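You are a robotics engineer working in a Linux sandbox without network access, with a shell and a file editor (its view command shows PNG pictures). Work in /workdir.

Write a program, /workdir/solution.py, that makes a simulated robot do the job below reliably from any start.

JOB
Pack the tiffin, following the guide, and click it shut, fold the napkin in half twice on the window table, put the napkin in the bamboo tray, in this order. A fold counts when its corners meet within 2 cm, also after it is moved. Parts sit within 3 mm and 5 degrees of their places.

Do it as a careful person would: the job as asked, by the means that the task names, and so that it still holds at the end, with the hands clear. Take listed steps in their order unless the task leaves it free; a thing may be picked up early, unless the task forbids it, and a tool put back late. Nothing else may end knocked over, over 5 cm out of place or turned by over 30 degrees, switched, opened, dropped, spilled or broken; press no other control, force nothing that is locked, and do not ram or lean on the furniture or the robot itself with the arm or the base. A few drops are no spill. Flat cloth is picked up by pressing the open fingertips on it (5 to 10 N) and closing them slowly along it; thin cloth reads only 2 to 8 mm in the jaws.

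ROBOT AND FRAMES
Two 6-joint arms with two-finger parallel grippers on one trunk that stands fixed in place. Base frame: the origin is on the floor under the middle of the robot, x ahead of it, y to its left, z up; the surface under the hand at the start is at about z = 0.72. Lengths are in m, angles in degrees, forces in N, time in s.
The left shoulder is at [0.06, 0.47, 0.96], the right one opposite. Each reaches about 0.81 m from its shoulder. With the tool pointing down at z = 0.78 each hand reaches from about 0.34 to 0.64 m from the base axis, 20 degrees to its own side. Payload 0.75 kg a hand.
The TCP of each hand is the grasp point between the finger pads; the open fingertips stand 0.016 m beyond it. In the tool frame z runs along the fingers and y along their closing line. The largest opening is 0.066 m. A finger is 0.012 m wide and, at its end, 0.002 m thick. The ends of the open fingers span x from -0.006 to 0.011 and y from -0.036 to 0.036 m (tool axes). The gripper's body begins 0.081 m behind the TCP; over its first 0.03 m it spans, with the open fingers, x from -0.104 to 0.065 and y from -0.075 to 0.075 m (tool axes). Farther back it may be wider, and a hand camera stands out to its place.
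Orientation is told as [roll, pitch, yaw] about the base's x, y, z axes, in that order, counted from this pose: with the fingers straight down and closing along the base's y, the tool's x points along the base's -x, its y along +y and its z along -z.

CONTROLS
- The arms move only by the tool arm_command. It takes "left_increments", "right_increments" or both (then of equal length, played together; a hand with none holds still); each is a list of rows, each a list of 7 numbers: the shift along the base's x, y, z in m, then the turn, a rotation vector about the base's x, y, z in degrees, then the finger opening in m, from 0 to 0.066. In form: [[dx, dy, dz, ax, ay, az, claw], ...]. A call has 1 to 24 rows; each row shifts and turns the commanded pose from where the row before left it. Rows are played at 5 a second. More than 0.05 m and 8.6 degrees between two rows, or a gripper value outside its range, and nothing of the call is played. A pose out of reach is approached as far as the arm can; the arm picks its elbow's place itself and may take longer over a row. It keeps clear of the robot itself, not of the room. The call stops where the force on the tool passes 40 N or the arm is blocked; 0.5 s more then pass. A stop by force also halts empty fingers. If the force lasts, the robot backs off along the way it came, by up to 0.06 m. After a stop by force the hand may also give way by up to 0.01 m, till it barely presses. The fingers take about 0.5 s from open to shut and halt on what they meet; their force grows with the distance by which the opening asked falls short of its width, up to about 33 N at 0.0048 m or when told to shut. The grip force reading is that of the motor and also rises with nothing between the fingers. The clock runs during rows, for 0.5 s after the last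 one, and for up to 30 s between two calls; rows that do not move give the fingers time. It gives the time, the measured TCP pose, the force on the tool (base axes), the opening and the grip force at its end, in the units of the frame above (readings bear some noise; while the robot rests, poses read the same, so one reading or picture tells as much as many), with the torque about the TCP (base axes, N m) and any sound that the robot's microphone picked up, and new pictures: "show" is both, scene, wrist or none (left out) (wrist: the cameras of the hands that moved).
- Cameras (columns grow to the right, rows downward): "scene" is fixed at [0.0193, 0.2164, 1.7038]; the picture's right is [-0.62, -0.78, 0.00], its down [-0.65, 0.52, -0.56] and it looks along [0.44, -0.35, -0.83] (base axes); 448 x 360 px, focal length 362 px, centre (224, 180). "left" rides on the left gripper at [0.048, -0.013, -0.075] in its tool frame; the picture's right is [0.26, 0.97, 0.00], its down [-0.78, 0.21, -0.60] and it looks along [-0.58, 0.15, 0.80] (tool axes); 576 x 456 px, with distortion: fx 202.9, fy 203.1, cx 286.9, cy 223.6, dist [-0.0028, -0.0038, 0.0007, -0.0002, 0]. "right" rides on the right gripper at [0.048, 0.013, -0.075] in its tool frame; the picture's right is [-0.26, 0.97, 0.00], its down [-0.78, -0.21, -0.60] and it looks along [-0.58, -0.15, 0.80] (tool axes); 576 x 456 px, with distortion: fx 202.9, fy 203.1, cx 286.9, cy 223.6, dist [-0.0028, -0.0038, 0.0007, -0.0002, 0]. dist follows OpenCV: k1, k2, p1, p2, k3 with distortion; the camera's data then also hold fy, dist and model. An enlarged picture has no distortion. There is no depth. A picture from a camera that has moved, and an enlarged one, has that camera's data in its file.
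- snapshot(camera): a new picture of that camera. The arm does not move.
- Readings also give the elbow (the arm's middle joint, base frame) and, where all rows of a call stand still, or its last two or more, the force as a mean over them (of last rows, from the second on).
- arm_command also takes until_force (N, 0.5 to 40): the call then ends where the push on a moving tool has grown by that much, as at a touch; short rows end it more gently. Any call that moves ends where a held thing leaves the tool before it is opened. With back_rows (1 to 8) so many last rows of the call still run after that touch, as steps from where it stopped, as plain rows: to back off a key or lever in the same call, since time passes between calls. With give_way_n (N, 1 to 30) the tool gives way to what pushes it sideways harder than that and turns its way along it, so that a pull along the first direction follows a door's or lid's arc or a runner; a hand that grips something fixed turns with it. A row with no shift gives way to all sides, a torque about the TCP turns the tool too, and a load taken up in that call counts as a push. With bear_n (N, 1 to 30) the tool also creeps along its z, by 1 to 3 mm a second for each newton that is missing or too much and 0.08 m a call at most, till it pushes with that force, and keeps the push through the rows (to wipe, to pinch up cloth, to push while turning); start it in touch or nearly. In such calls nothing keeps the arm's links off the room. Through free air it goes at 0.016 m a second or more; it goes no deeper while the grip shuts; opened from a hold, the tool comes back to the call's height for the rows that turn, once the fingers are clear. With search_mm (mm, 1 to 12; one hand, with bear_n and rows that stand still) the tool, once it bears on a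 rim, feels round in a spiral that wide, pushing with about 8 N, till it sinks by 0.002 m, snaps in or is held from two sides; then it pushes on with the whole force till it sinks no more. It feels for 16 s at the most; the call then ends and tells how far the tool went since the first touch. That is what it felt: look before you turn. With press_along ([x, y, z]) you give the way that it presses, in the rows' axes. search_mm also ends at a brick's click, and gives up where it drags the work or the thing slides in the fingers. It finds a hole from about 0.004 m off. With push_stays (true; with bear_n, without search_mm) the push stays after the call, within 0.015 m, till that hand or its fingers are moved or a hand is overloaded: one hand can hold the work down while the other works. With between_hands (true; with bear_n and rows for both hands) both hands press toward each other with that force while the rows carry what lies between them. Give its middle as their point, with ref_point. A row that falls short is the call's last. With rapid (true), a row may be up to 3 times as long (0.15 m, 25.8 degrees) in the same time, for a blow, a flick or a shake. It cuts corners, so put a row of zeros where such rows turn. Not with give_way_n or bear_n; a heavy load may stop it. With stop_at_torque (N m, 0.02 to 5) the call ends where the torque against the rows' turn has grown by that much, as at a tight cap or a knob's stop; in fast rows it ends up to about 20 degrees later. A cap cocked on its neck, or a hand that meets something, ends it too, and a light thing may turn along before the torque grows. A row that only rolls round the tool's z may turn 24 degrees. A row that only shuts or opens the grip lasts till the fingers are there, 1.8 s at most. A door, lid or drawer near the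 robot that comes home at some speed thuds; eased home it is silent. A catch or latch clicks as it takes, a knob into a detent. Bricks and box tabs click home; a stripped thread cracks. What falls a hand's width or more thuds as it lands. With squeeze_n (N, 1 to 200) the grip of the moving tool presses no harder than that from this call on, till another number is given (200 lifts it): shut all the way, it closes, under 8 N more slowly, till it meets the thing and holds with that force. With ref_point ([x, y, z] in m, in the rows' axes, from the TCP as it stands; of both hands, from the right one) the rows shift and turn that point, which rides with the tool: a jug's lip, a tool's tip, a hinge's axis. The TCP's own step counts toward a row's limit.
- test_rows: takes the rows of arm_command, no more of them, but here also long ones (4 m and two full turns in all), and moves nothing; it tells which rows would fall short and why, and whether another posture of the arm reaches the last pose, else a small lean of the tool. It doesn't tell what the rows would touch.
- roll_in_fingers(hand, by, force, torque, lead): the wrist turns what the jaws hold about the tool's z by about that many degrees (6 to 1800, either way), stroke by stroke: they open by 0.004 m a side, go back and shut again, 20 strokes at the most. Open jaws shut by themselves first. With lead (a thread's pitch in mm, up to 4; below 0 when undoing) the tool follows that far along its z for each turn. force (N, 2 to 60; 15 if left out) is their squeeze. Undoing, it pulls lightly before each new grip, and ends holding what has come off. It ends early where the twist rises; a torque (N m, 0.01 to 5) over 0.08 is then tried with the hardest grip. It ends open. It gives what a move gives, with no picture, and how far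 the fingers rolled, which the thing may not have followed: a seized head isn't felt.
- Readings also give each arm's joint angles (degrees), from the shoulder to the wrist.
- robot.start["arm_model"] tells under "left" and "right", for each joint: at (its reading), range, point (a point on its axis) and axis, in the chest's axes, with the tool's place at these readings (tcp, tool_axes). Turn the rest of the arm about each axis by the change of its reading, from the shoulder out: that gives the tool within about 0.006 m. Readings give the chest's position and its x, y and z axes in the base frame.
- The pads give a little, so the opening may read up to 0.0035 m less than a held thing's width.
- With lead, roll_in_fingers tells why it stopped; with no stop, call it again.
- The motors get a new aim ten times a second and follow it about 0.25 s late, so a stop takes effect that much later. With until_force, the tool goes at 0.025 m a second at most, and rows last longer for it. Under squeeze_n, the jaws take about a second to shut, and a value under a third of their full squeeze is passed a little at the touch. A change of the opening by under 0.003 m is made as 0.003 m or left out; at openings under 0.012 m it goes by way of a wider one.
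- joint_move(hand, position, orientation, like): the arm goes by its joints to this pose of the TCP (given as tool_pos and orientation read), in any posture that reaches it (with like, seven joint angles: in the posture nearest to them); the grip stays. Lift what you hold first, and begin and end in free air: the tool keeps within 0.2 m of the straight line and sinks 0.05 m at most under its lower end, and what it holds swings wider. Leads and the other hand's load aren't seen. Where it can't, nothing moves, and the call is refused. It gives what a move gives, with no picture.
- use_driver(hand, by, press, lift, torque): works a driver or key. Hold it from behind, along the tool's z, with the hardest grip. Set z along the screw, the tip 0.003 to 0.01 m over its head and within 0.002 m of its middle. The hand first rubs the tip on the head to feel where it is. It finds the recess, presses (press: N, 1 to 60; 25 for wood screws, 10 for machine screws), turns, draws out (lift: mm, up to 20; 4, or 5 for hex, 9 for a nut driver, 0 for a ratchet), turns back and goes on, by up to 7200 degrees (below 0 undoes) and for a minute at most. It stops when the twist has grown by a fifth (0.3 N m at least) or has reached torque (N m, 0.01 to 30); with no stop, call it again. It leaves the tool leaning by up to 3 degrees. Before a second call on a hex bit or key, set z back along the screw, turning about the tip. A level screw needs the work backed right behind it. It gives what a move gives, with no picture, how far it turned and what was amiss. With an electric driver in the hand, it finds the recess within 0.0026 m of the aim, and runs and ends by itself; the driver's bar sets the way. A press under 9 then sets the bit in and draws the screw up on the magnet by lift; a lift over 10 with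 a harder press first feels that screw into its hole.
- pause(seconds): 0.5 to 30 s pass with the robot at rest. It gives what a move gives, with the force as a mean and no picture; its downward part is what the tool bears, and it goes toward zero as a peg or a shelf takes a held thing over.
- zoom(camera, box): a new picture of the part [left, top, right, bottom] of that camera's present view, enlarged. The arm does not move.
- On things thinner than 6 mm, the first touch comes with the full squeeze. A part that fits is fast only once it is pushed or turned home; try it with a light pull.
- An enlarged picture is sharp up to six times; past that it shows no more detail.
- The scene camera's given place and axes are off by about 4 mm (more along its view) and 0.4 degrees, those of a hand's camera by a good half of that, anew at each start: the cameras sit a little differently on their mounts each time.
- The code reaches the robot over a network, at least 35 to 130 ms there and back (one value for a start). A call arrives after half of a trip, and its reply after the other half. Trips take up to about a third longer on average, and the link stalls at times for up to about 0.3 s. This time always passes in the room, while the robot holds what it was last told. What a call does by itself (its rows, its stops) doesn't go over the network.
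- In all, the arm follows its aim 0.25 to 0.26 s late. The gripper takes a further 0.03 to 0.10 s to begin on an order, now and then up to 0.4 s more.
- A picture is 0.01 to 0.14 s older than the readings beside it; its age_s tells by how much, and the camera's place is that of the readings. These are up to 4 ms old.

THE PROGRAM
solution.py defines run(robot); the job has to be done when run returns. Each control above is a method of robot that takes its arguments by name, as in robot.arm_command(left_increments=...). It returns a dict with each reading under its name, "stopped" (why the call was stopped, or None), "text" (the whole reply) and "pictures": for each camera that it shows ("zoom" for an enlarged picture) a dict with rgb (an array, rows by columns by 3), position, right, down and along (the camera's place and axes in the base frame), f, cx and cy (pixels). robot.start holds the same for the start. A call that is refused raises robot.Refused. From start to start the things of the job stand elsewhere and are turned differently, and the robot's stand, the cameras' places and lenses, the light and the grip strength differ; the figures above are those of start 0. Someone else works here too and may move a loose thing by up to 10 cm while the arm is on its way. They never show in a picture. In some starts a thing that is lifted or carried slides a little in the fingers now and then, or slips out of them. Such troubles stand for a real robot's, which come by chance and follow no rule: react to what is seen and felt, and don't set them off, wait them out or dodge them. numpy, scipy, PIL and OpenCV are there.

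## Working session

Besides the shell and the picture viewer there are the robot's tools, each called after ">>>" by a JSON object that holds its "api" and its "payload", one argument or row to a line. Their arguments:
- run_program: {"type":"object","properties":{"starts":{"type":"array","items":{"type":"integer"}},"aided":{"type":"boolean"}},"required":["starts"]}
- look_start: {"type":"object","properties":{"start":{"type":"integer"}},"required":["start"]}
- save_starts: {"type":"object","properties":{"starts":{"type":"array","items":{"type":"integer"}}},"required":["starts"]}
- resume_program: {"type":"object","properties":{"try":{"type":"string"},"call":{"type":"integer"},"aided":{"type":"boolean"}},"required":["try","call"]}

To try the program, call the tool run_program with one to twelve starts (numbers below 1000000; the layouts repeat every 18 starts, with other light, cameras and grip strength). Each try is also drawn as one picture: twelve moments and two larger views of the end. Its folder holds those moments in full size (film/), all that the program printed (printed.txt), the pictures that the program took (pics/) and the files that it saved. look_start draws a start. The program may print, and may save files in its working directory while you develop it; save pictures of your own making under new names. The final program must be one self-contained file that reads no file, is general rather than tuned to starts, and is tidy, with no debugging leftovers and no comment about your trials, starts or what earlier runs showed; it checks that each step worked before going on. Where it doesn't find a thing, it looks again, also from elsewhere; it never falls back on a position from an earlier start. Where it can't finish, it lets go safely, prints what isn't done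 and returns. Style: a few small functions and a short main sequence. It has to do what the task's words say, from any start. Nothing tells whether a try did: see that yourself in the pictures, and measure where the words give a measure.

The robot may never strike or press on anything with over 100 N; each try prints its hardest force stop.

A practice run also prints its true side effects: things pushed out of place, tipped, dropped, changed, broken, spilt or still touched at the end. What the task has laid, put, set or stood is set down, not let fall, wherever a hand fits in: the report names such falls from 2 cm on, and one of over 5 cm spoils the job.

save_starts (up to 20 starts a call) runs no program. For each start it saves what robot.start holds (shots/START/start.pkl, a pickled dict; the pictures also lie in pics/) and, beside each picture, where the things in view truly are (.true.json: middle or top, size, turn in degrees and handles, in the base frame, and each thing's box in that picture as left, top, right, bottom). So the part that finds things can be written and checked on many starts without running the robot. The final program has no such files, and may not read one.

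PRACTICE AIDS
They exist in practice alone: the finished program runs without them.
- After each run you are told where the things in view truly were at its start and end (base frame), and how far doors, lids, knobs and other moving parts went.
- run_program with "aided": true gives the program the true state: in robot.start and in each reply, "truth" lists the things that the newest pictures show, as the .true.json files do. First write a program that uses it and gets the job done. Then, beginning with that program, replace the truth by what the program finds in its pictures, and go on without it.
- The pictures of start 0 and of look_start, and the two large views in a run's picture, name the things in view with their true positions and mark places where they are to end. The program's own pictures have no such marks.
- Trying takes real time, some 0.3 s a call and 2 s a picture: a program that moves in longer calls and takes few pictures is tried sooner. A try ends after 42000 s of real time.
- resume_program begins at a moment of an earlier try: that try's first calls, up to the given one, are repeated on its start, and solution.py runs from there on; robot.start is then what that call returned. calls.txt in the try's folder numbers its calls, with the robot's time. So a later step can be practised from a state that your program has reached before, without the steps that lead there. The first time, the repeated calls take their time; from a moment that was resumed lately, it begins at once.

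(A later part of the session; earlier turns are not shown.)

```bash
cd /workdir; ls; wc -l src/*.py; cat build.sh; cat src/10_head.py src/20_arm.py
```

```text
T0.pkl
__pycache__
a.py
an1.py
an2.py
an3.py
an4.py
an5.py
an6.py
an7.py
an8.py
build.sh
data
dev.py
dry.py
fit0.pkl
fit0.py
head0.py
k.txt
kin.py
lib.py
mont.py
off.py
old
pics
plot.py
runs
sheet.py
shots
solution.py
src
start0
t.py
t1.py
t10.py
t11.py
t12.py
t13.py
t14.py
t15.py
t16.py
t17.py
t18.py
t19.py
t2.py
t20.py
t21.py
t3.py
t4.py
t5.py
t6.py
t7.py
t8.py
t9.py
t_collect.py
t_common.py
t_nap.py
t_naph.py
tdry.py
v
   75 src/10_head.py
  189 src/20_arm.py
  140 src/30_view.py
  116 src/40_calib.py
   73 src/50_things.py
  224 src/70_napkin.py
  817 total
#!/bin/bash
# usage: build.sh [tail]   (default: src/90_main.py)
cd /workdir; cat src/[1-8]*.py > lib.py; cat lib.py ${1:-src/90_main.py} > solution.py; python3 -m py_compile solution.py
"""Pack the tiffin, fold the napkin twice and lay it in the bamboo tray."""
import re

import cv2
import numpy as np
from scipy.ndimage import map_coordinates
from scipy.optimize import least_squares
from scipy.spatial import cKDTree
from scipy.spatial.transform import Rotation

TABLE_Z, BOARD_Z, TRAY_FLOOR = 0.720, 0.729, 0.733
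BOARD_HALF = np.array([0.165, 0.300])
OPEN = 0.066
TIP = np.array([0.004, 0.0, 0.016])            # the fingertips' middle, in tool axes
UP = np.array([0.0, 0.0, 1.0])
DOWN_POSE = np.diag([-1.0, 1.0, -1.0])


class Trouble(Exception):
    """A step that cannot be finished."""


# ---------------------------------------------------------------- geometry

def turn(vector):
    return Rotation.from_rotvec(vector).as_matrix()


def turn_between(a, b):
    """The rotation vector, in base axes, that takes orientation a to b."""
    return Rotation.from_matrix(b @ a.T).as_rotvec()


def heading(angle):
    return np.array([np.cos(angle), np.sin(angle), 0.0])


def bearing(vector):
    return np.arctan2(vector[1], vector[0])


def wrap(angle, period=2 * np.pi):
    return (angle + period / 2) % period - period / 2


def unit(v):
    return v / np.linalg.norm(v, axis=-1, keepdims=True)


def limited(vector, most):
    return vector * most / max(most, np.linalg.norm(vector))


def at(point, z):
    return np.array([point[0], point[1], z])


def gap(a, b):
    """The distance between two points on the plan."""
    return float(np.hypot(a[0] - b[0], a[1] - b[1]))


def leaning(lean, toward):
    """The turn that swings a hand's fingertips by an angle toward a bearing."""
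    return turn(lean * np.cross(heading(toward), UP))


def hand_pose(yaw, lean=0.0, toward=0.0):
    """Fingers down, turned by yaw, and then leant."""
    return leaning(lean, toward) @ turn(yaw * UP) @ DOWN_POSE


def tip_pose(tip, rot):
    """The pose of the TCP that puts the fingertips at tip."""
    return tip - rot @ TIP, rot

# ---------------------------------------------------------------- arms

class Arm:
    """One arm. Poses are true ones: the readings corrected by the calibrated joint offsets."""
    JOINTS = [0, 1, 3, 4, 5, 6]
    FRICTION = np.radians([0.27, 0.60, 0.42, 0.12, 0.18, 0.22])   # command lead that starts a joint

    def __init__(self, robot, side):
        self.robot, self.side = robot, side
        model, chest = robot.start["arm_model"][side], np.array(robot.start["chest position"])
        self.zero = np.radians(model["at"])[self.JOINTS]
        self.limits = np.radians(model["range"])[self.JOINTS]
        self.points = np.array(model["point"])[self.JOINTS] + chest
        self.axes = unit(np.array(model["axis"])[self.JOINTS])
        self.tcp = np.array(model["tcp"]) + chest
        self.tool = Rotation.from_matrix(np.transpose(model["tool_axes"])).as_matrix()
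        self.shoulder = self.points[1]
        self.offsets, self.mount, self.lead = np.zeros(6), np.zeros(6), np.zeros(6)
        self.opening = OPEN
        self.read(robot.start)

    def forward(self, q):
        """Tool position, orientation and Jacobian at joint angles q."""
        rot, shift, axes, points = np.eye(3), np.zeros(3), [], []
        for axis, point, step in zip(self.axes, self.points, turn(self.axes * (q - self.zero)[:, None])):
            axes.append(rot @ axis)
            points.append(rot @ point + shift)
            shift, rot = rot @ (point - step @ point) + shift, rot @ step
        pos = rot @ self.tcp + shift
        return pos, rot @ self.tool, np.hstack([np.cross(axes, pos - points), axes]).T

    def inverse(self, pos, rot, q):
        for _ in range(30):
            p, r, jac = self.forward(q)
            error = np.r_[pos - p, turn_between(r, rot)]
            if np.abs(error).max() < 2e-5:
                return q
            step = np.linalg.solve(jac.T @ jac + 1e-5 * np.eye(6), jac.T @ error)
            q = q + step / max(1.0, np.abs(step).max() / 0.4)
        return None

    def read(self, reply):
        self.reply = reply
        rot = Rotation.from_euler("xyz", reply[f"{self.side}_orientation"], degrees=True).as_matrix()
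        q = np.radians(reply[f"{self.side}_joint angles"])[self.JOINTS]
        pos, model_rot, jac = self.forward(q)
        error = np.r_[reply[f"{self.side}_tool_pos"] - pos, turn_between(model_rot, rot @ DOWN_POSE)]
        weight = np.array([1, 1, 1, 0.1, 0.1, 0.1])
        self.q = q + np.linalg.lstsq(np.vstack([jac * weight[:, None], 0.1 * np.eye(6)]),
                                     np.r_[error * weight, np.zeros(6)], rcond=None)[0]
        self.width, self.squeeze = reply[f"{self.side}_width"], reply[f"{self.side}_grip_force"]
        self.force = np.array(reply[f"{self.side}_ft_force"])

    @property
    def pos(self):
        return self.forward(self.q + self.offsets)[0]

    @property
    def rot(self):
        return self.forward(self.q + self.offsets)[1]

    @property
    def tip(self):
        """The middle between the fingertips."""
        return self.pos + self.rot @ TIP

    def trace(self, poses, q=None):
        """Joint readings along a list of poses, or None if the arm cannot follow them."""
        path = [(self.q if q is None else q) + self.offsets]
        for pos, rot in poses:
            path.append(self.inverse(pos, rot, path[-1]))
            if path[-1] is None or (np.abs(path[-1] - self.limits.T) < 0.03).any():
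                return None
        return np.array(path[1:]) - self.offsets

    def line(self, pos, rot, step=0.03):
        """Poses on the straight way from here to a pose; the wrist rolls the way that its range allows."""
        p, r = self.pos, self.rot
        goal = self.posture(pos, rot)
        roll = 0.0 if goal is None else (goal - self.q - self.offsets)[5] * (self.axes[5] @ self.tool[:, 2])
        spin = turn_between(r @ turn(roll * UP), rot)
        angle = np.linalg.norm(spin + roll * r[:, 2]) if abs(roll) < 0.3 else np.linalg.norm(spin) + abs(roll)
        count = int(max(np.linalg.norm(pos - p) / step, angle / np.radians(7))) + 1
        return [(p + (pos - p) * k, turn(spin * k) @ r @ turn(roll * k * UP)) for k in np.arange(1, count + 1) / count]

    def posture(self, pos, rot, margin=0.03):
        """The joint angles, elbow up, that reach a pose with this much to spare; or None."""
        q = np.array([0.0, 0.3, 1.5, 0.0, 1.2, 0.0])
        q[0] = self.axes[0, 2] * bearing(pos - 0.2 * rot[:, 2] - self.shoulder)
        _, near, jac = self.forward(q)
        q[5] = turn_between(near, rot) @ jac[3:, 5]
        q = self.inverse(pos, rot, q)
        if q is None:
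            return None
        q[5] = wrap(q[5])
        inside = (q > self.limits[:, 0] + margin).all() and (q < self.limits[:, 1] - margin).all()
        return q if inside else None

    def reaching(self, tip, rot, toward=None):
        """The pose with the fingertips at tip, leant from rot toward a bearing no more than the reach asks."""
        toward = bearing(tip - self.shoulder) if toward is None else toward
        for lean in np.arange(0, 1.0, 0.04):
            pose = tip_pose(tip, leaning(lean, toward) @ rot)
            q = self.posture(*pose, margin=0.1)
            if q is not None and q[2] > 0.7:
                return pose
        return tip_pose(tip, rot)

    def rows(self, path):
        """Increments along a joint path, each joint led by its friction; and the last aim."""
        last, rows = self.q, []
        pos, rot, _ = self.forward(last + self.lead)
        for q in path:
            self.lead = np.clip(self.lead + 8 * (q - last), -self.FRICTION, self.FRICTION)
            p, r, _ = self.forward(q + self.lead)
            shift, spin = limited(p - pos, 0.049), limited(turn_between(rot, r), 0.148)
            rows.append([*shift, *np.degrees(spin), self.opening])
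            last, pos, rot = q, pos + shift, turn(spin) @ rot
        return rows, last + self.lead

    def follow(self, poses, **options):
        return follow({self: poses}, **options)

    def move(self, pos, rot=None, step=0.03, within=None, **options):
        """Go straight to a pose; with `within`, correct until the TCP is that near."""
        rot = self.rot if rot is None else rot
        self.follow(self.line(pos, rot, step), **options)
        for _ in range(6 if within else 0):
            if self.reply["stopped"] or np.linalg.norm(self.pos - pos) < within:
                break
            self.follow(self.line(pos, rot, step))
        return self.reply

    def grip(self, opening, rows=1, **options):
        """Take the fingers to an opening in so many rows."""
        start, self.opening = min(self.width, OPEN), opening
        return play({self: [[0] * 6 + [w] for w in np.linspace(start, opening, rows + 1)[1:]]}, **options)


def play(rows, **options):
    """Play the rows of one arm, or of both at once; "short" tells after which row an arm fell short."""
    arms = list(rows)
    for first in range(0, len(rows[arms[0]]), 24):
        increments = {f"{arm.side}_increments": rows[arm][first:first + 24] for arm in arms}
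        reply = arms[0].robot.arm_command(**increments, **options)
        short = re.search(r"out of reach.*?row (\d+)", reply["text"])
        reply["short"] = short and first + int(short[1])
        if reply["stopped"] or short:
            break
    for arm in arms:
        arm.read(reply)
    return reply


def follow(poses, **options):
    """Take one arm, or both in step, through closely spaced poses."""
    plans = {}
    for arm, way in poses.items():
        path = arm.trace(way)
        if path is None:
            raise Trouble(f"the {arm.side} arm cannot reach {np.round(way[-1][0], 3)}")
        plans[arm] = arm.rows(path)
    reply = play({arm: rows for arm, (rows, _) in plans.items()}, **options)
    for arm, (_, aim) in plans.items():
        arm.lead = np.clip(aim - arm.q, -1.3 * arm.FRICTION, 1.3 * arm.FRICTION) * (not reply["stopped"] and not reply["short"])
    if reply["short"] and reply["short"] < len(way) and not reply["stopped"]:
        return follow({arm: way[reply["short"]:] for arm, way in poses.items()}, **options)
    return reply


def sweep(ways, step=0.02):
    """Take one arm, or both in step, through poses that may lie far apart."""
    last, poses = [(arm.pos, arm.rot) for arm in ways], {arm: [] for arm in ways}
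    for goals in zip(*ways.values()):
        legs = [(pos, rot, goal[0] - pos, turn_between(rot, goal[1])) for (pos, rot), goal in zip(last, goals)]
        count = 1 + int(max(max(np.linalg.norm(shift) / step, np.linalg.norm(spin) / 0.11) for *_, shift, spin in legs))
        for arm, (pos, rot, shift, spin) in zip(ways, legs):
            poses[arm] += [(pos + shift * k, turn(spin * k) @ rot) for k in np.arange(1, count + 1) / count]
        last = goals
    return follow(poses)


def settle(goals, within=0.002):
    """Bring one hand, or both, to rest at poses."""
    for _ in range(5):
        sweep({arm: [goal] for arm, goal in goals.items()})
        if all(np.linalg.norm(arm.pos - pos) < within for arm, (pos, _) in goals.items()):
            break
```

```bash
cd /workdir; cat src/30_view.py src/40_calib.py
```

```text
# ---------------------------------------------------------------- pictures

# One finger in tool axes, y counted outward from the jaw's face: its outline, and the
# three straight edges that the hand camera sees against the room.
FINGER_PARTS = ([(0.009, 0, 0.016), (-0.001, 0, 0.016), (0.009, 0.002, 0.016),
                 (-0.023, 0.004, -0.055), (0.019, 0.003, -0.036), (0.019, 0.021, -0.036)],
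                [(0.026, 0.003, -0.041), (0.026, 0.028, -0.041), (-0.021, 0.004, -0.05), (0.026, 0.006, -0.06),
                 (0.026, 0.028, -0.06), (-0.018, 0.005, -0.078), (0.018, 0.028, -0.074)])
FINGER_EDGES = np.array([[(-0.0011, -0.0006, 0.0144), (-0.0209, 0.0045, -0.0447)],
                         [(0.0087, -0.0003, 0.0153), (-0.0005, -0.0007, 0.0144)],
                         [(0.0083, 0.0018, 0.0155), (0.0170, 0.0168, -0.0247)]])


def finger_points(points, side, width):
    return (np.asarray(points) + [0, width / 2, 0]) * [1, side, 1]


class View:
    """A picture without distortion, and the true place of its camera."""

    def __init__(self, picture, arm=None):
        self.f, self.middle = picture["f"], np.array([picture["cx"], picture["cy"]]) - 0.5
        rgb = np.asarray(picture["rgb"], np.float32)
        if picture.get("dist") is not None:
            lens = [np.array([[self.f, 0, self.middle[0]], [0, fy, self.middle[1]], [0, 0, 1]])
                    for fy in (picture.get("fy", self.f), self.f)]
            rgb = cv2.undistort(rgb, lens[0], np.array(picture["dist"], float), None, lens[1])
        self.rgb = cv2.GaussianBlur(rgb, (0, 0), 0.7)
        self.pos = np.array(picture["position"], float)
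        self.rot = Rotation.from_matrix(np.transpose([picture[k] for k in ("right", "down", "along")])).as_matrix()
        self.free = np.zeros(rgb.shape[:2], np.float32)
        self.free[3:-3, 3:-3] = 1
        self.layers = np.dstack([self.tints(), 0.5 * self.warmth(), 0.25 * np.log(self.light() + 20)])
        self.arm = arm
        if arm:
            self.q, self.width = arm.q, arm.width
            pos, rot, _ = arm.forward(self.q)
            self.seat = (self.pos - pos) @ rot, rot.T @ self.rot
            self.place(arm.offsets, arm.mount)
            for side in (-1, 1):
                for part in FINGER_PARTS:
                    self.hide(self.from_tool(finger_points(part, side, self.width)), self.f / 50)

    def place(self, offsets, mount):
        self.tcp, self.tool, _ = self.arm.forward(self.q + offsets)
        self.pos = self.tcp + self.tool @ (self.seat[0] + mount[:3])
        self.rot = self.tool @ turn(mount[3:]) @ self.seat[1]

    def from_tool(self, points):
        return self.tcp + points @ self.tool.T

    def project(self, points):
        local = (points - self.pos) @ self.rot
        return self.f * local[..., :2] / np.maximum(local[..., 2:], 1e-3) + self.middle

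    def ground(self, pixels, z):
        """Where the rays of these pixels meet the level z."""
        flat = (np.asarray(pixels) - self.middle) / self.f
        rays = np.concatenate([flat, np.ones_like(flat[..., :1])], -1) @ self.rot.T
        return self.pos + rays * (z - self.pos[2]) / np.minimum(rays[..., 2:], -1e-3)

    def hide(self, points, margin=0):
        """Mark what lies behind the hull of these points as not seen."""
        hull = cv2.convexHull(np.int32(np.clip(self.project(points), -3000, 3000)))
        cv2.fillConvexPoly(self.free, hull, 0)
        cv2.polylines(self.free, [hull], True, 0, 1 + int(2 * margin))

    def light(self):
        return self.rgb.mean(2)

    def warmth(self):
        """From about -0.3 (the board) over 0 (steel) and 0.4 (wood) to 0.7 (a laddoo)."""
        return (self.rgb[..., 0] - self.rgb[..., 2]) / (self.rgb[..., 0] + self.rgb[..., 2] + 10)

    def tints(self):
        """Red against blue and green against both, in units of the light around."""
        red, green, blue = np.moveaxis(self.rgb, 2, 0)
        around = cv2.blur(self.light(), (31, 31)) + 30
        return np.dstack([(red - blue) / around, (2 * green - red - blue) / around])


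def look(arm):
    """A new view from a hand's camera."""
    return View(arm.robot.snapshot(camera=arm.side)["pictures"][arm.side], arm)


def overview(robot, centre, half):
    """An enlarged view from the scene camera of what lies this near to a point."""
    scene = View(robot.start["pictures"]["scene"])
    pixels = scene.project(centre + half * np.array([heading(a) for a in np.arange(8) * np.pi / 4]))
    size = scene.rgb.shape[1::-1]
    box = [*np.clip(pixels.min(0), 0, size), *np.clip(pixels.max(0), 0, size)]
    return View(robot.zoom(camera="scene", box=[float(side) for side in box])["pictures"]["zoom"])


def sample(image, pixels):
    """An image's values at pixels of any shape; zero outside it."""
    if image.ndim == 3:
        return np.stack([sample(image[..., k], pixels) for k in range(image.shape[2])], -1)
    return map_coordinates(image, [pixels[..., 1], pixels[..., 0]], order=1)


def normals(pixels, inside):
    """Unit normals of a convex outline in a picture, pointing away from a pixel inside."""
    along = np.gradient(pixels, axis=0)
    across = unit(along[:, ::-1] * [1, -1] + 1e-9)
    return across * np.sign(((pixels - inside) * across).sum(1, keepdims=True))


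def find_edges(image, pixels, outward, reach, least):
    """The steepest step within reach of each pixel along its normal, and whether it is clear.

    A grey image has to rise outward; in an image of several layers any change counts.
    """
    steps = np.arange(-reach - 1.5, reach + 1.6, 0.5)
    profile = sample(image, pixels[:, None] + outward[:, None] * steps[:, None])
    rise = profile[:, 4:] - profile[:, :-4]
    if rise.ndim == 3:
        rise = np.linalg.norm(rise, axis=2)
    best, rows = rise[:, 1:-1].argmax(1) + 1, np.arange(len(pixels))
    before, peak, after = rise[rows, best - 1], rise[rows, best], rise[rows, best + 1]
    shift = steps[best + 2] + 0.25 * (after - before) / np.maximum(2 * peak - before - after, 1e-6)
    clear = (peak > least) & (peak >= np.maximum(before, after))
    return pixels + outward * np.where(clear, shift, 0)[:, None], clear


def finger_marks(view, reach):
    """Points on the fingers' edges in tool axes, the pixels that show them, and their normals."""
    points, found, across, light = [], [], [], view.light()
    for side in (-1, 1):
        inside = view.project(view.from_tool(finger_points((0.002, 0.003, -0.005), side, view.width)))
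        for (a, b), count in zip(FINGER_EDGES, (10, 4, 10)):
            edge = finger_points(a + (b - a) * np.linspace(0.2, 0.8, count)[:, None], side, view.width)
            pixels = view.project(view.from_tool(edge))
            outward = normals(pixels, inside)
            pixels, clear = find_edges(np.sqrt(light), pixels, outward, reach, 1.0)
            points.append(edge[clear]), found.append(pixels[clear]), across.append(outward[clear])
    return np.vstack(points), np.vstack(found), np.vstack(across)


# ---------------------------------------------------------------- calibration

class Plan:
    """A grid on the table; pictures are laid on it as seen from above."""

    def __init__(self, centre, half, cell):
        half = np.broadcast_to(half, 2)
        self.cell = cell
        self.xy = np.stack(np.meshgrid(*[c + np.arange(-h, h, cell) for c, h in zip(centre, half)], indexing="ij"), -1)

    def lay(self, view, image, z):
        """An image on this grid at level z, and where the view really sees it."""
        pixels = np.float32(view.project(np.dstack([self.xy, np.full(self.xy.shape[:2], z)])))
        return [cv2.remap(np.float32(layer), pixels, None, cv2.INTER_LINEAR) for layer in (image, view.free)]

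    def stencil(self, half, yaw=0.0):
        """Coordinates along and across a heading, on a patch of this grid."""
        steps = np.arange(-int(half / self.cell), int(half / self.cell) + 1) * self.cell
        x, y = np.meshgrid(steps, steps, indexing="ij")
        return x * np.cos(yaw) + y * np.sin(yaw), y * np.cos(yaw) - x * np.sin(yaw)

    def best(self, score):
        index = np.unravel_index(score.argmax(), score.shape)
        return self.xy[index], float(score[index])


def mean_under(image, shape):
    return cv2.filter2D(np.float32(image), -1, np.float32(shape / np.abs(shape).sum()), borderType=cv2.BORDER_CONSTANT)


def find_board(view):
    """The board's x, y and turn, to a centimetre or so, or None."""
    plan, found = Plan((0.5, -0.3), (0.45, 0.8), 0.005), []
    warmth, seen = plan.lay(view, view.warmth(), BOARD_Z)
    blue = seen * (warmth < -0.12)
    for yaw in np.radians(np.arange(-30, 31, 2)):
        along, across = plan.stencil(0.4, yaw)
        beyond = np.maximum(np.abs(along) - BOARD_HALF[0], np.abs(across) - BOARD_HALF[1])
        score = mean_under(blue - 0.2 * seen * (warmth > 0.1), beyond < 0) - mean_under(blue, (beyond > 0) & (beyond < 0.04))
        xy, value = plan.best(score)
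        found.append((value, *xy, yaw))
    return np.array(max(found)[1:]) if max(found)[0] > 0.1 else None


def on_board(board, points):
    return points @ turn(board[2] * UP).T + at(board, 0)


def board_marks(view, board, reach):
    """Points on the board's outline in its own axes, the pixels that show them, and their normals."""
    points, found, across = [], [], []
    warmth, tint, inside = view.warmth(), view.tints()[..., 0], view.project(at(board, BOARD_Z))
    camera = (view.pos - at(board, 0)) @ turn(board[2] * UP)
    for axis, side in ((0, -1), (0, 1), (1, -1), (1, 1)):
        along = np.arange(0.01 - BOARD_HALF[1 - axis], BOARD_HALF[1 - axis], 0.008)
        edge = np.full((len(along), 3), TABLE_Z if side * camera[axis] > BOARD_HALF[axis] else BOARD_Z)
        edge[:, axis], edge[:, 1 - axis] = side * BOARD_HALF[axis], along
        pixels = view.project(on_board(board, edge))
        outward = normals(pixels, inside)
        pixels, clear = find_edges(np.clip(warmth, -0.15, 0.15) if reach > 8 else tint, pixels, outward, reach, 0.1)
        for step in (-5, -3, 3, 5):
            beside = pixels + step * outward
            clear &= (np.sign(step) * sample(warmth, beside) > 0.04) & (sample(view.free, beside) > 0.5)
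        points.append(edge[clear]), found.append(pixels[clear]), across.append(outward[clear])
    return np.vstack(points), np.vstack(found), np.vstack(across)


def disc(radius):
    return cv2.getStructuringElement(cv2.MORPH_ELLIPSE, (2 * int(radius) + 1,) * 2)


def check_marks(view):
    """The pixels of the middles of the napkin's red checks."""
    plan = Plan((0.42, 0.1), 0.27, 0.001)
    rgb, seen = plan.lay(view, view.rgb, TABLE_Z)
    tone = cv2.GaussianBlur((rgb @ [1, -2, 1]) / (rgb.sum(2) + 20), (0, 0), 4)
    clear = cv2.erode(np.uint8(seen > 0.5), disc(11), borderValue=0) > 0
    i, j = np.nonzero(clear & (tone == cv2.dilate(tone, disc(10))) & (tone > np.maximum(0.08, cv2.erode(tone, disc(16)) + 0.06)))
    sides = np.array([[tone[i + 2, j], tone[i, j + 2]], [tone[i - 2, j], tone[i, j - 2]]])
    points = np.c_[plan.xy[i, j] + 0.001 * ((sides[0] - sides[1]) / (2 * tone[i, j] - sides.sum(0))).T, np.full(len(i), TABLE_Z)]
    return view.project(points[np.linalg.norm(points - view.pos, axis=1) < 2 * (view.pos[2] - TABLE_Z)])


def calibrate(views, board, reaches=(30, 20, 12, 6, 3, 3)):
    """Fit the arms' joint offsets, their cameras' mounts and the board's place to these views.

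    They show the board's edges and the fingers; some also show the same checks of the napkin.
    """
    arms = list(dict.fromkeys(view.arm for view in views))
    spread = np.r_[0.02, 0.02, 0.05, np.tile(np.r_[np.radians([1.5, 1.5, 1.5, 3, 3, 3]), [0.002] * 6], len(arms))]
    x = np.r_[board, *[np.r_[arm.offsets, arm.mount] for arm in arms]]
    first, readings = np.r_[board, np.zeros(len(x) - 3)], [view.arm.forward(view.q)[0] for view in views]

    def place(x):
        for arm, values in zip(arms, x[3:].reshape(-1, 2, 6)):
            arm.offsets, arm.mount = values
        for view in views:
            view.place(view.arm.offsets, view.arm.mount)
        return np.vstack([view.ground(pixels, TABLE_Z + 0.001)[:, :2] for view, pixels in zip(views, checks)])

    def misfit(x):
        spots = place(x)
        misses = [(spots[pairs[:, 0]] - spots[pairs[:, 1]]).ravel() / 0.005]
        for view, (rim, fingers) in zip(views, marks):
            for points, (_, pixels, outward) in ((on_board(x[:3], rim[0]), rim), (view.from_tool(fingers[0]), fingers)):
                misses.append(((view.project(points) - pixels) * outward).sum(1))
        miss, strays = np.concatenate(misses), np.ravel([view.tcp for view in views]) - np.ravel(readings)
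        return np.r_[(x - first) / spread, strays / 0.006, miss / (1 + (8 * miss / reach) ** 2) ** 0.25]

    for reach in reaches:
        checks = [check_marks(view) if reach < 8 and len(arms) > 1 else np.zeros((0, 2)) for view in views]
        pairs = cKDTree(place(x)).query_pairs(0.012, output_type="ndarray")
        marks = [(board_marks(view, x[:3], reach), finger_marks(view, min(reach, 12))) for view in views]
        x = least_squares(misfit, x, x_scale=spread, max_nfev=12).x
    return x[:3], sum(len(rim[0]) for rim, _ in marks), float(np.median(np.abs(misfit(x))))
```

```bash
cd /workdir; cat src/50_things.py t_common.py
```

```text
# ---------------------------------------------------------------- things

def ring(radius, z=0.0, count=72):
    angles = np.linspace(0, 2 * np.pi, count, endpoint=False)
    return np.c_[radius * np.cos(angles), radius * np.sin(angles), np.full(count, z)]


TIN_RADIUS, LADDOO_RADIUS = 0.056, 0.0185
# Per kind: the points whose hull is its outline, and how high their origin lies over its foot.
SHAPES = {
    "yellow tin": (ring(TIN_RADIUS), 0.046),
    "red tin": (ring(TIN_RADIUS), 0.046),
    "green tin": (ring(TIN_RADIUS), 0.052),
    "lid": (ring(TIN_RADIUS), 0.009),
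    "roti": (np.vstack([ring(0.012, end, 36)[:, [2, 0, 1]] * [1, 1, 0.85] for end in (-0.033, 0.033)]), 0.010),
    "laddoo": (np.vstack([ring(LADDOO_RADIUS * np.cos(a), LADDOO_RADIUS * np.sin(a), 40)
                          for a in np.linspace(-1.1, 1.5, 20)]), 0.0168),
}
RESTING = np.array([0.02, 0.02, 0.0007, 0.002, 0.002, 0.5])      # how far a first guess may be off
IN_HAND = np.array([0.01, 0.01, 0.01, 0.2, 0.2, 0.2])


class Thing:
    def __init__(self, kind, pos, rot=np.eye(3)):
        self.kind, self.pos, self.rot = kind, np.array(pos, float), rot
        self.body, self.height = SHAPES[kind]
        self.support = 0.0

    def points(self):
        return self.pos + self.body @ self.rot.T

    def outline(self, view, count=60):
        """Points spread evenly along its outline in a view: in its own axes, as pixels, their normals."""
        pixels = view.project(self.points())
        hull = cv2.convexHull(np.float32(pixels), returnPoints=False)[:, 0]
        hull = np.r_[hull, hull[0]]
        length = np.r_[0, np.cumsum(np.linalg.norm(np.diff(pixels[hull], axis=0), axis=1))]
        marks = (np.arange(count) + 0.5) / count * length[-1]
        own = np.transpose([np.interp(marks, length, axis) for axis in self.body[hull].T])
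        pixels = view.project(self.pos + own @ self.rot.T)
        return own, pixels, normals(pixels, view.project(self.pos))

    def marks(self, view, reach):
        """Its outline's points with a clear edge in reach; and how many are in sight at all."""
        own, pixels, outward = self.outline(view)
        seen = sample(view.free, pixels) > 0.5
        found, clear = find_edges(view.layers, pixels, outward, reach, 0.12)
        clear &= seen & (sample(view.free, found) > 0.5)
        return own[clear], found[clear], outward[clear], seen.sum()

    def fit(self, views, spread=RESTING, reach=0.006):
        """Move it onto the edges in these views; support tells what share of its outline they bear out."""
        pos, rot, x = self.pos, self.rot, np.zeros(6)

        def misses(x):
            self.pos, self.rot = pos + x[:3], turn(x[3:]) @ rot
            return np.concatenate([((view.project(self.pos + own @ self.rot.T) - found) * outward).sum(1)
                                   for view, (own, found, outward, _) in zip(views, marks)])

        def misfit(x):
            miss = misses(x)
            return np.r_[miss / np.sqrt(1 + (miss / softness) ** 2), 0.7 * x / spread]

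        scales = [view.f / np.linalg.norm(view.pos - pos) for view in views]
        for share in (1, 0.6, 0.3, 0.15, 0.15):
            marks = [self.marks(view, max(2.5, share * reach * scale)) for view, scale in zip(views, scales)]
            softness = max(0.8, share * reach * np.mean(scales) / 2)
            x = least_squares(misfit, x, x_scale=spread, max_nfev=8).x
        self.miss = misses(x)
        self.support = (np.abs(self.miss) < 1.0).sum() / max(25, sum(mark[3] for mark in marks))
        return self


import pickle, os
np.set_printoptions(suppress=True,precision=3,linewidth=200)
NAME={'laddoo sweet':'laddoo','roti roll':'roti','red tiffin tin':'red tin','green tiffin tin':'green tin','yellow rice tin':'yellow tin','tiffin lid':'lid'}
D=np.radians
class Dev:
    def __init__(s,robot,state=None):
        s.robot=robot; s.T=[]; s.log=[]
        if hasattr(robot,'arm_command'):
            inner=robot.arm_command
            def logged(**o):
                r=inner(**o); odd=[l for l in r['text'].split('\n') if l.strip() and not l.startswith(('left_','right_','chest','t:','left joints allow','right joints allow','stops so far'))]
                if odd: print('  !! t=%.1f'%r['t'],odd)
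                return r
            robot.arm_command=logged
        if state:
            st=pickle.load(open(state,'rb')); now=robot.start; robot.start=dict(now,arm_model=st['model']); s.T=st['T']; s.board=st['board']
        s.R,s.L=Arm(robot,'right'),Arm(robot,'left'); s.note(robot.start)
        if state: s.R.offsets,s.R.mount=st['R']; s.L.offsets,s.L.mount=st['L']; s.R.opening=st.get('opening',OPEN)
    def note(s,r):
        new=r.get('truth',[]); s.T=[o for o in s.T if o['name'] not in [n['name'] for n in new]]+new
    def look(s,arm=None,tag=''):
        arm=arm or s.R; r=s.robot.snapshot(camera=arm.side); s.note(r); s.log.append(dict(tag=tag,side=arm.side,q=arm.q.copy(),width=arm.width,pic=r['pictures'][arm.side],truth=r.get('truth'))); return View(r['pictures'][arm.side],arm)
    def scene(s,P=None,half=0.1):
        if P is None: r=s.robot.snapshot(camera='scene')
        else:
            s.sv=v=View(s.robot.snapshot(camera='scene')['pictures']['scene']) if not hasattr(s,'sv') else s.sv; u=v.project(np.array(P)); h=half*v.f/np.linalg.norm(v.pos-P)
            r=s.robot.zoom(camera='scene',box=[max(0,u[0]-h*1.25),max(0,u[1]-h),min(448,u[0]+h*1.25),min(360,u[1]+h)])
        s.note(r); return r
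    def true(s,name): return [o for o in s.T if NAME.get(o['name'],o['name'])==name]
    def show(s,name): print('   truth',name,[(o['centre'],o.get('yaw'),o.get('tilt')) for o in s.true(name)])
    def thing(s,o):
        tb=s.true('blue board')[0]; k=NAME[o['name']]
        p=on_board(s.board,(at(o['centre'],0)-at(tb['centre'],0))@turn(D(tb['yaw']+90)*UP)); p[2]=o['foot_top_z'][0]+SHAPES[k][1]
        return Thing(k,p,turn(D(o['yaw']+90)*UP))
    def calib(s):
        R=s.R; b=find_board(View(s.robot.start['pictures']['scene'])); V=[]
        for dx,dy,z,yaw,lean,w in [(0.02,0.17,0.98,0,-15,.066),(0.02,-0.12,0.98,0,-15,.04),(-0.03,-0.12,0.92,-70,0,.066),(-0.03,-0.02,0.92,-100,0,.04),(-0.05,0.05,0.92,80,0,.066),(0.02,0.2,0.9,20,0,.04)]:
            R.opening=w; R.move(at(b[:2]+[dx,dy],z),hand_pose(D(yaw),D(lean),D(yaw))); V.append(s.look(tag='survey'))
        s.board,n,e=calibrate(V,b); s.V=V; print('calib',n,round(e,2))
    def st(s,tag='',arm=None):
        A=arm or s.R; r=A.reply; print(tag,'pos',(A.pos*1e3).round(1),'tilt',np.degrees(A.rot[:2,2]).round(1),'F',A.force,'w',A.width,'gf',r[A.side+'_grip_force'],r['stopped'],[l for l in r['text'].split('\n') if not l.startswith(('left','right','chest','t:'))])
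    def save(s):
        pickle.dump(dict(model=s.robot.start['arm_model'],T=s.T,board=s.board if hasattr(s,'board') else None,R=(s.R.offsets,s.R.mount),L=(s.L.offsets,s.L.mount),log=s.log,opening=s.R.opening),open('state.pkl','wb'))
def corners(d):
    return np.array(d.true('napkin')[0]['own_corners'])
def nap(d,tag=''):
    if not d.true('napkin'): return
    o=d.true('napkin')[0]; print('   nap',tag,(np.array(o['own_corners'])*1e3).round().astype(int).tolist(),o['top_z'],o['lies_open'])
def calibL(d):
    L,R=d.L,d.R; V=list(d.V)
    for x,y,z,yaw in [(0.36,0.0,0.9,-90),(0.36,0.04,0.92,40)]:
        R.move(*R.reaching(np.array([x,y,z]),hand_pose(D(yaw)))); V.append(d.look(R,tag='right'))
    R.move(np.array([.3,-.42,.95]),hand_pose(0))
    for x,y,z,yaw,lean,w in [(0.36,0.02,0.96,-90,0,.066),(0.45,0.06,0.9,-120,0,.04),(0.33,-0.06,0.92,-50,15,.066),(0.33,0.08,0.95,0,0,.04),(0.38,0.12,0.86,70,0,.066)]:
        L.opening=w; L.move(np.array([x,y,z]),hand_pose(D(yaw),D(lean),D(yaw))); V.append(d.look(L,tag='left'))
    d.board,n,e=calibrate(V,d.board); print('calibL',n,round(e,2))
def mine(d,p):
    tb=d.true('blue board')[0]; p=np.array(p,float)
    return on_board(d.board,(p-at(tb['centre'],0))@turn(D(tb['yaw']+90)*UP))

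def P(x,y,z): return np.array([x,y,z],float)
X,Y=P(1,0,0),P(0,1,0)
def shot(d,tag,pic=True):
    if pic: d.scene(P(.38,-.05,.75),.25)
    nap(d,tag); print('     L',(d.L.tip*1e3).round(),d.L.width,'R',(d.R.tip*1e3).round(),d.R.width,d.L.reply['stopped'] or d.R.reply['stopped'] or '')
def hook(d):
    def look(arm):
        v=d.look(arm); nap(d); return v
    globals()['look']=look
DRY=bool(os.environ.get('DRY'))
```

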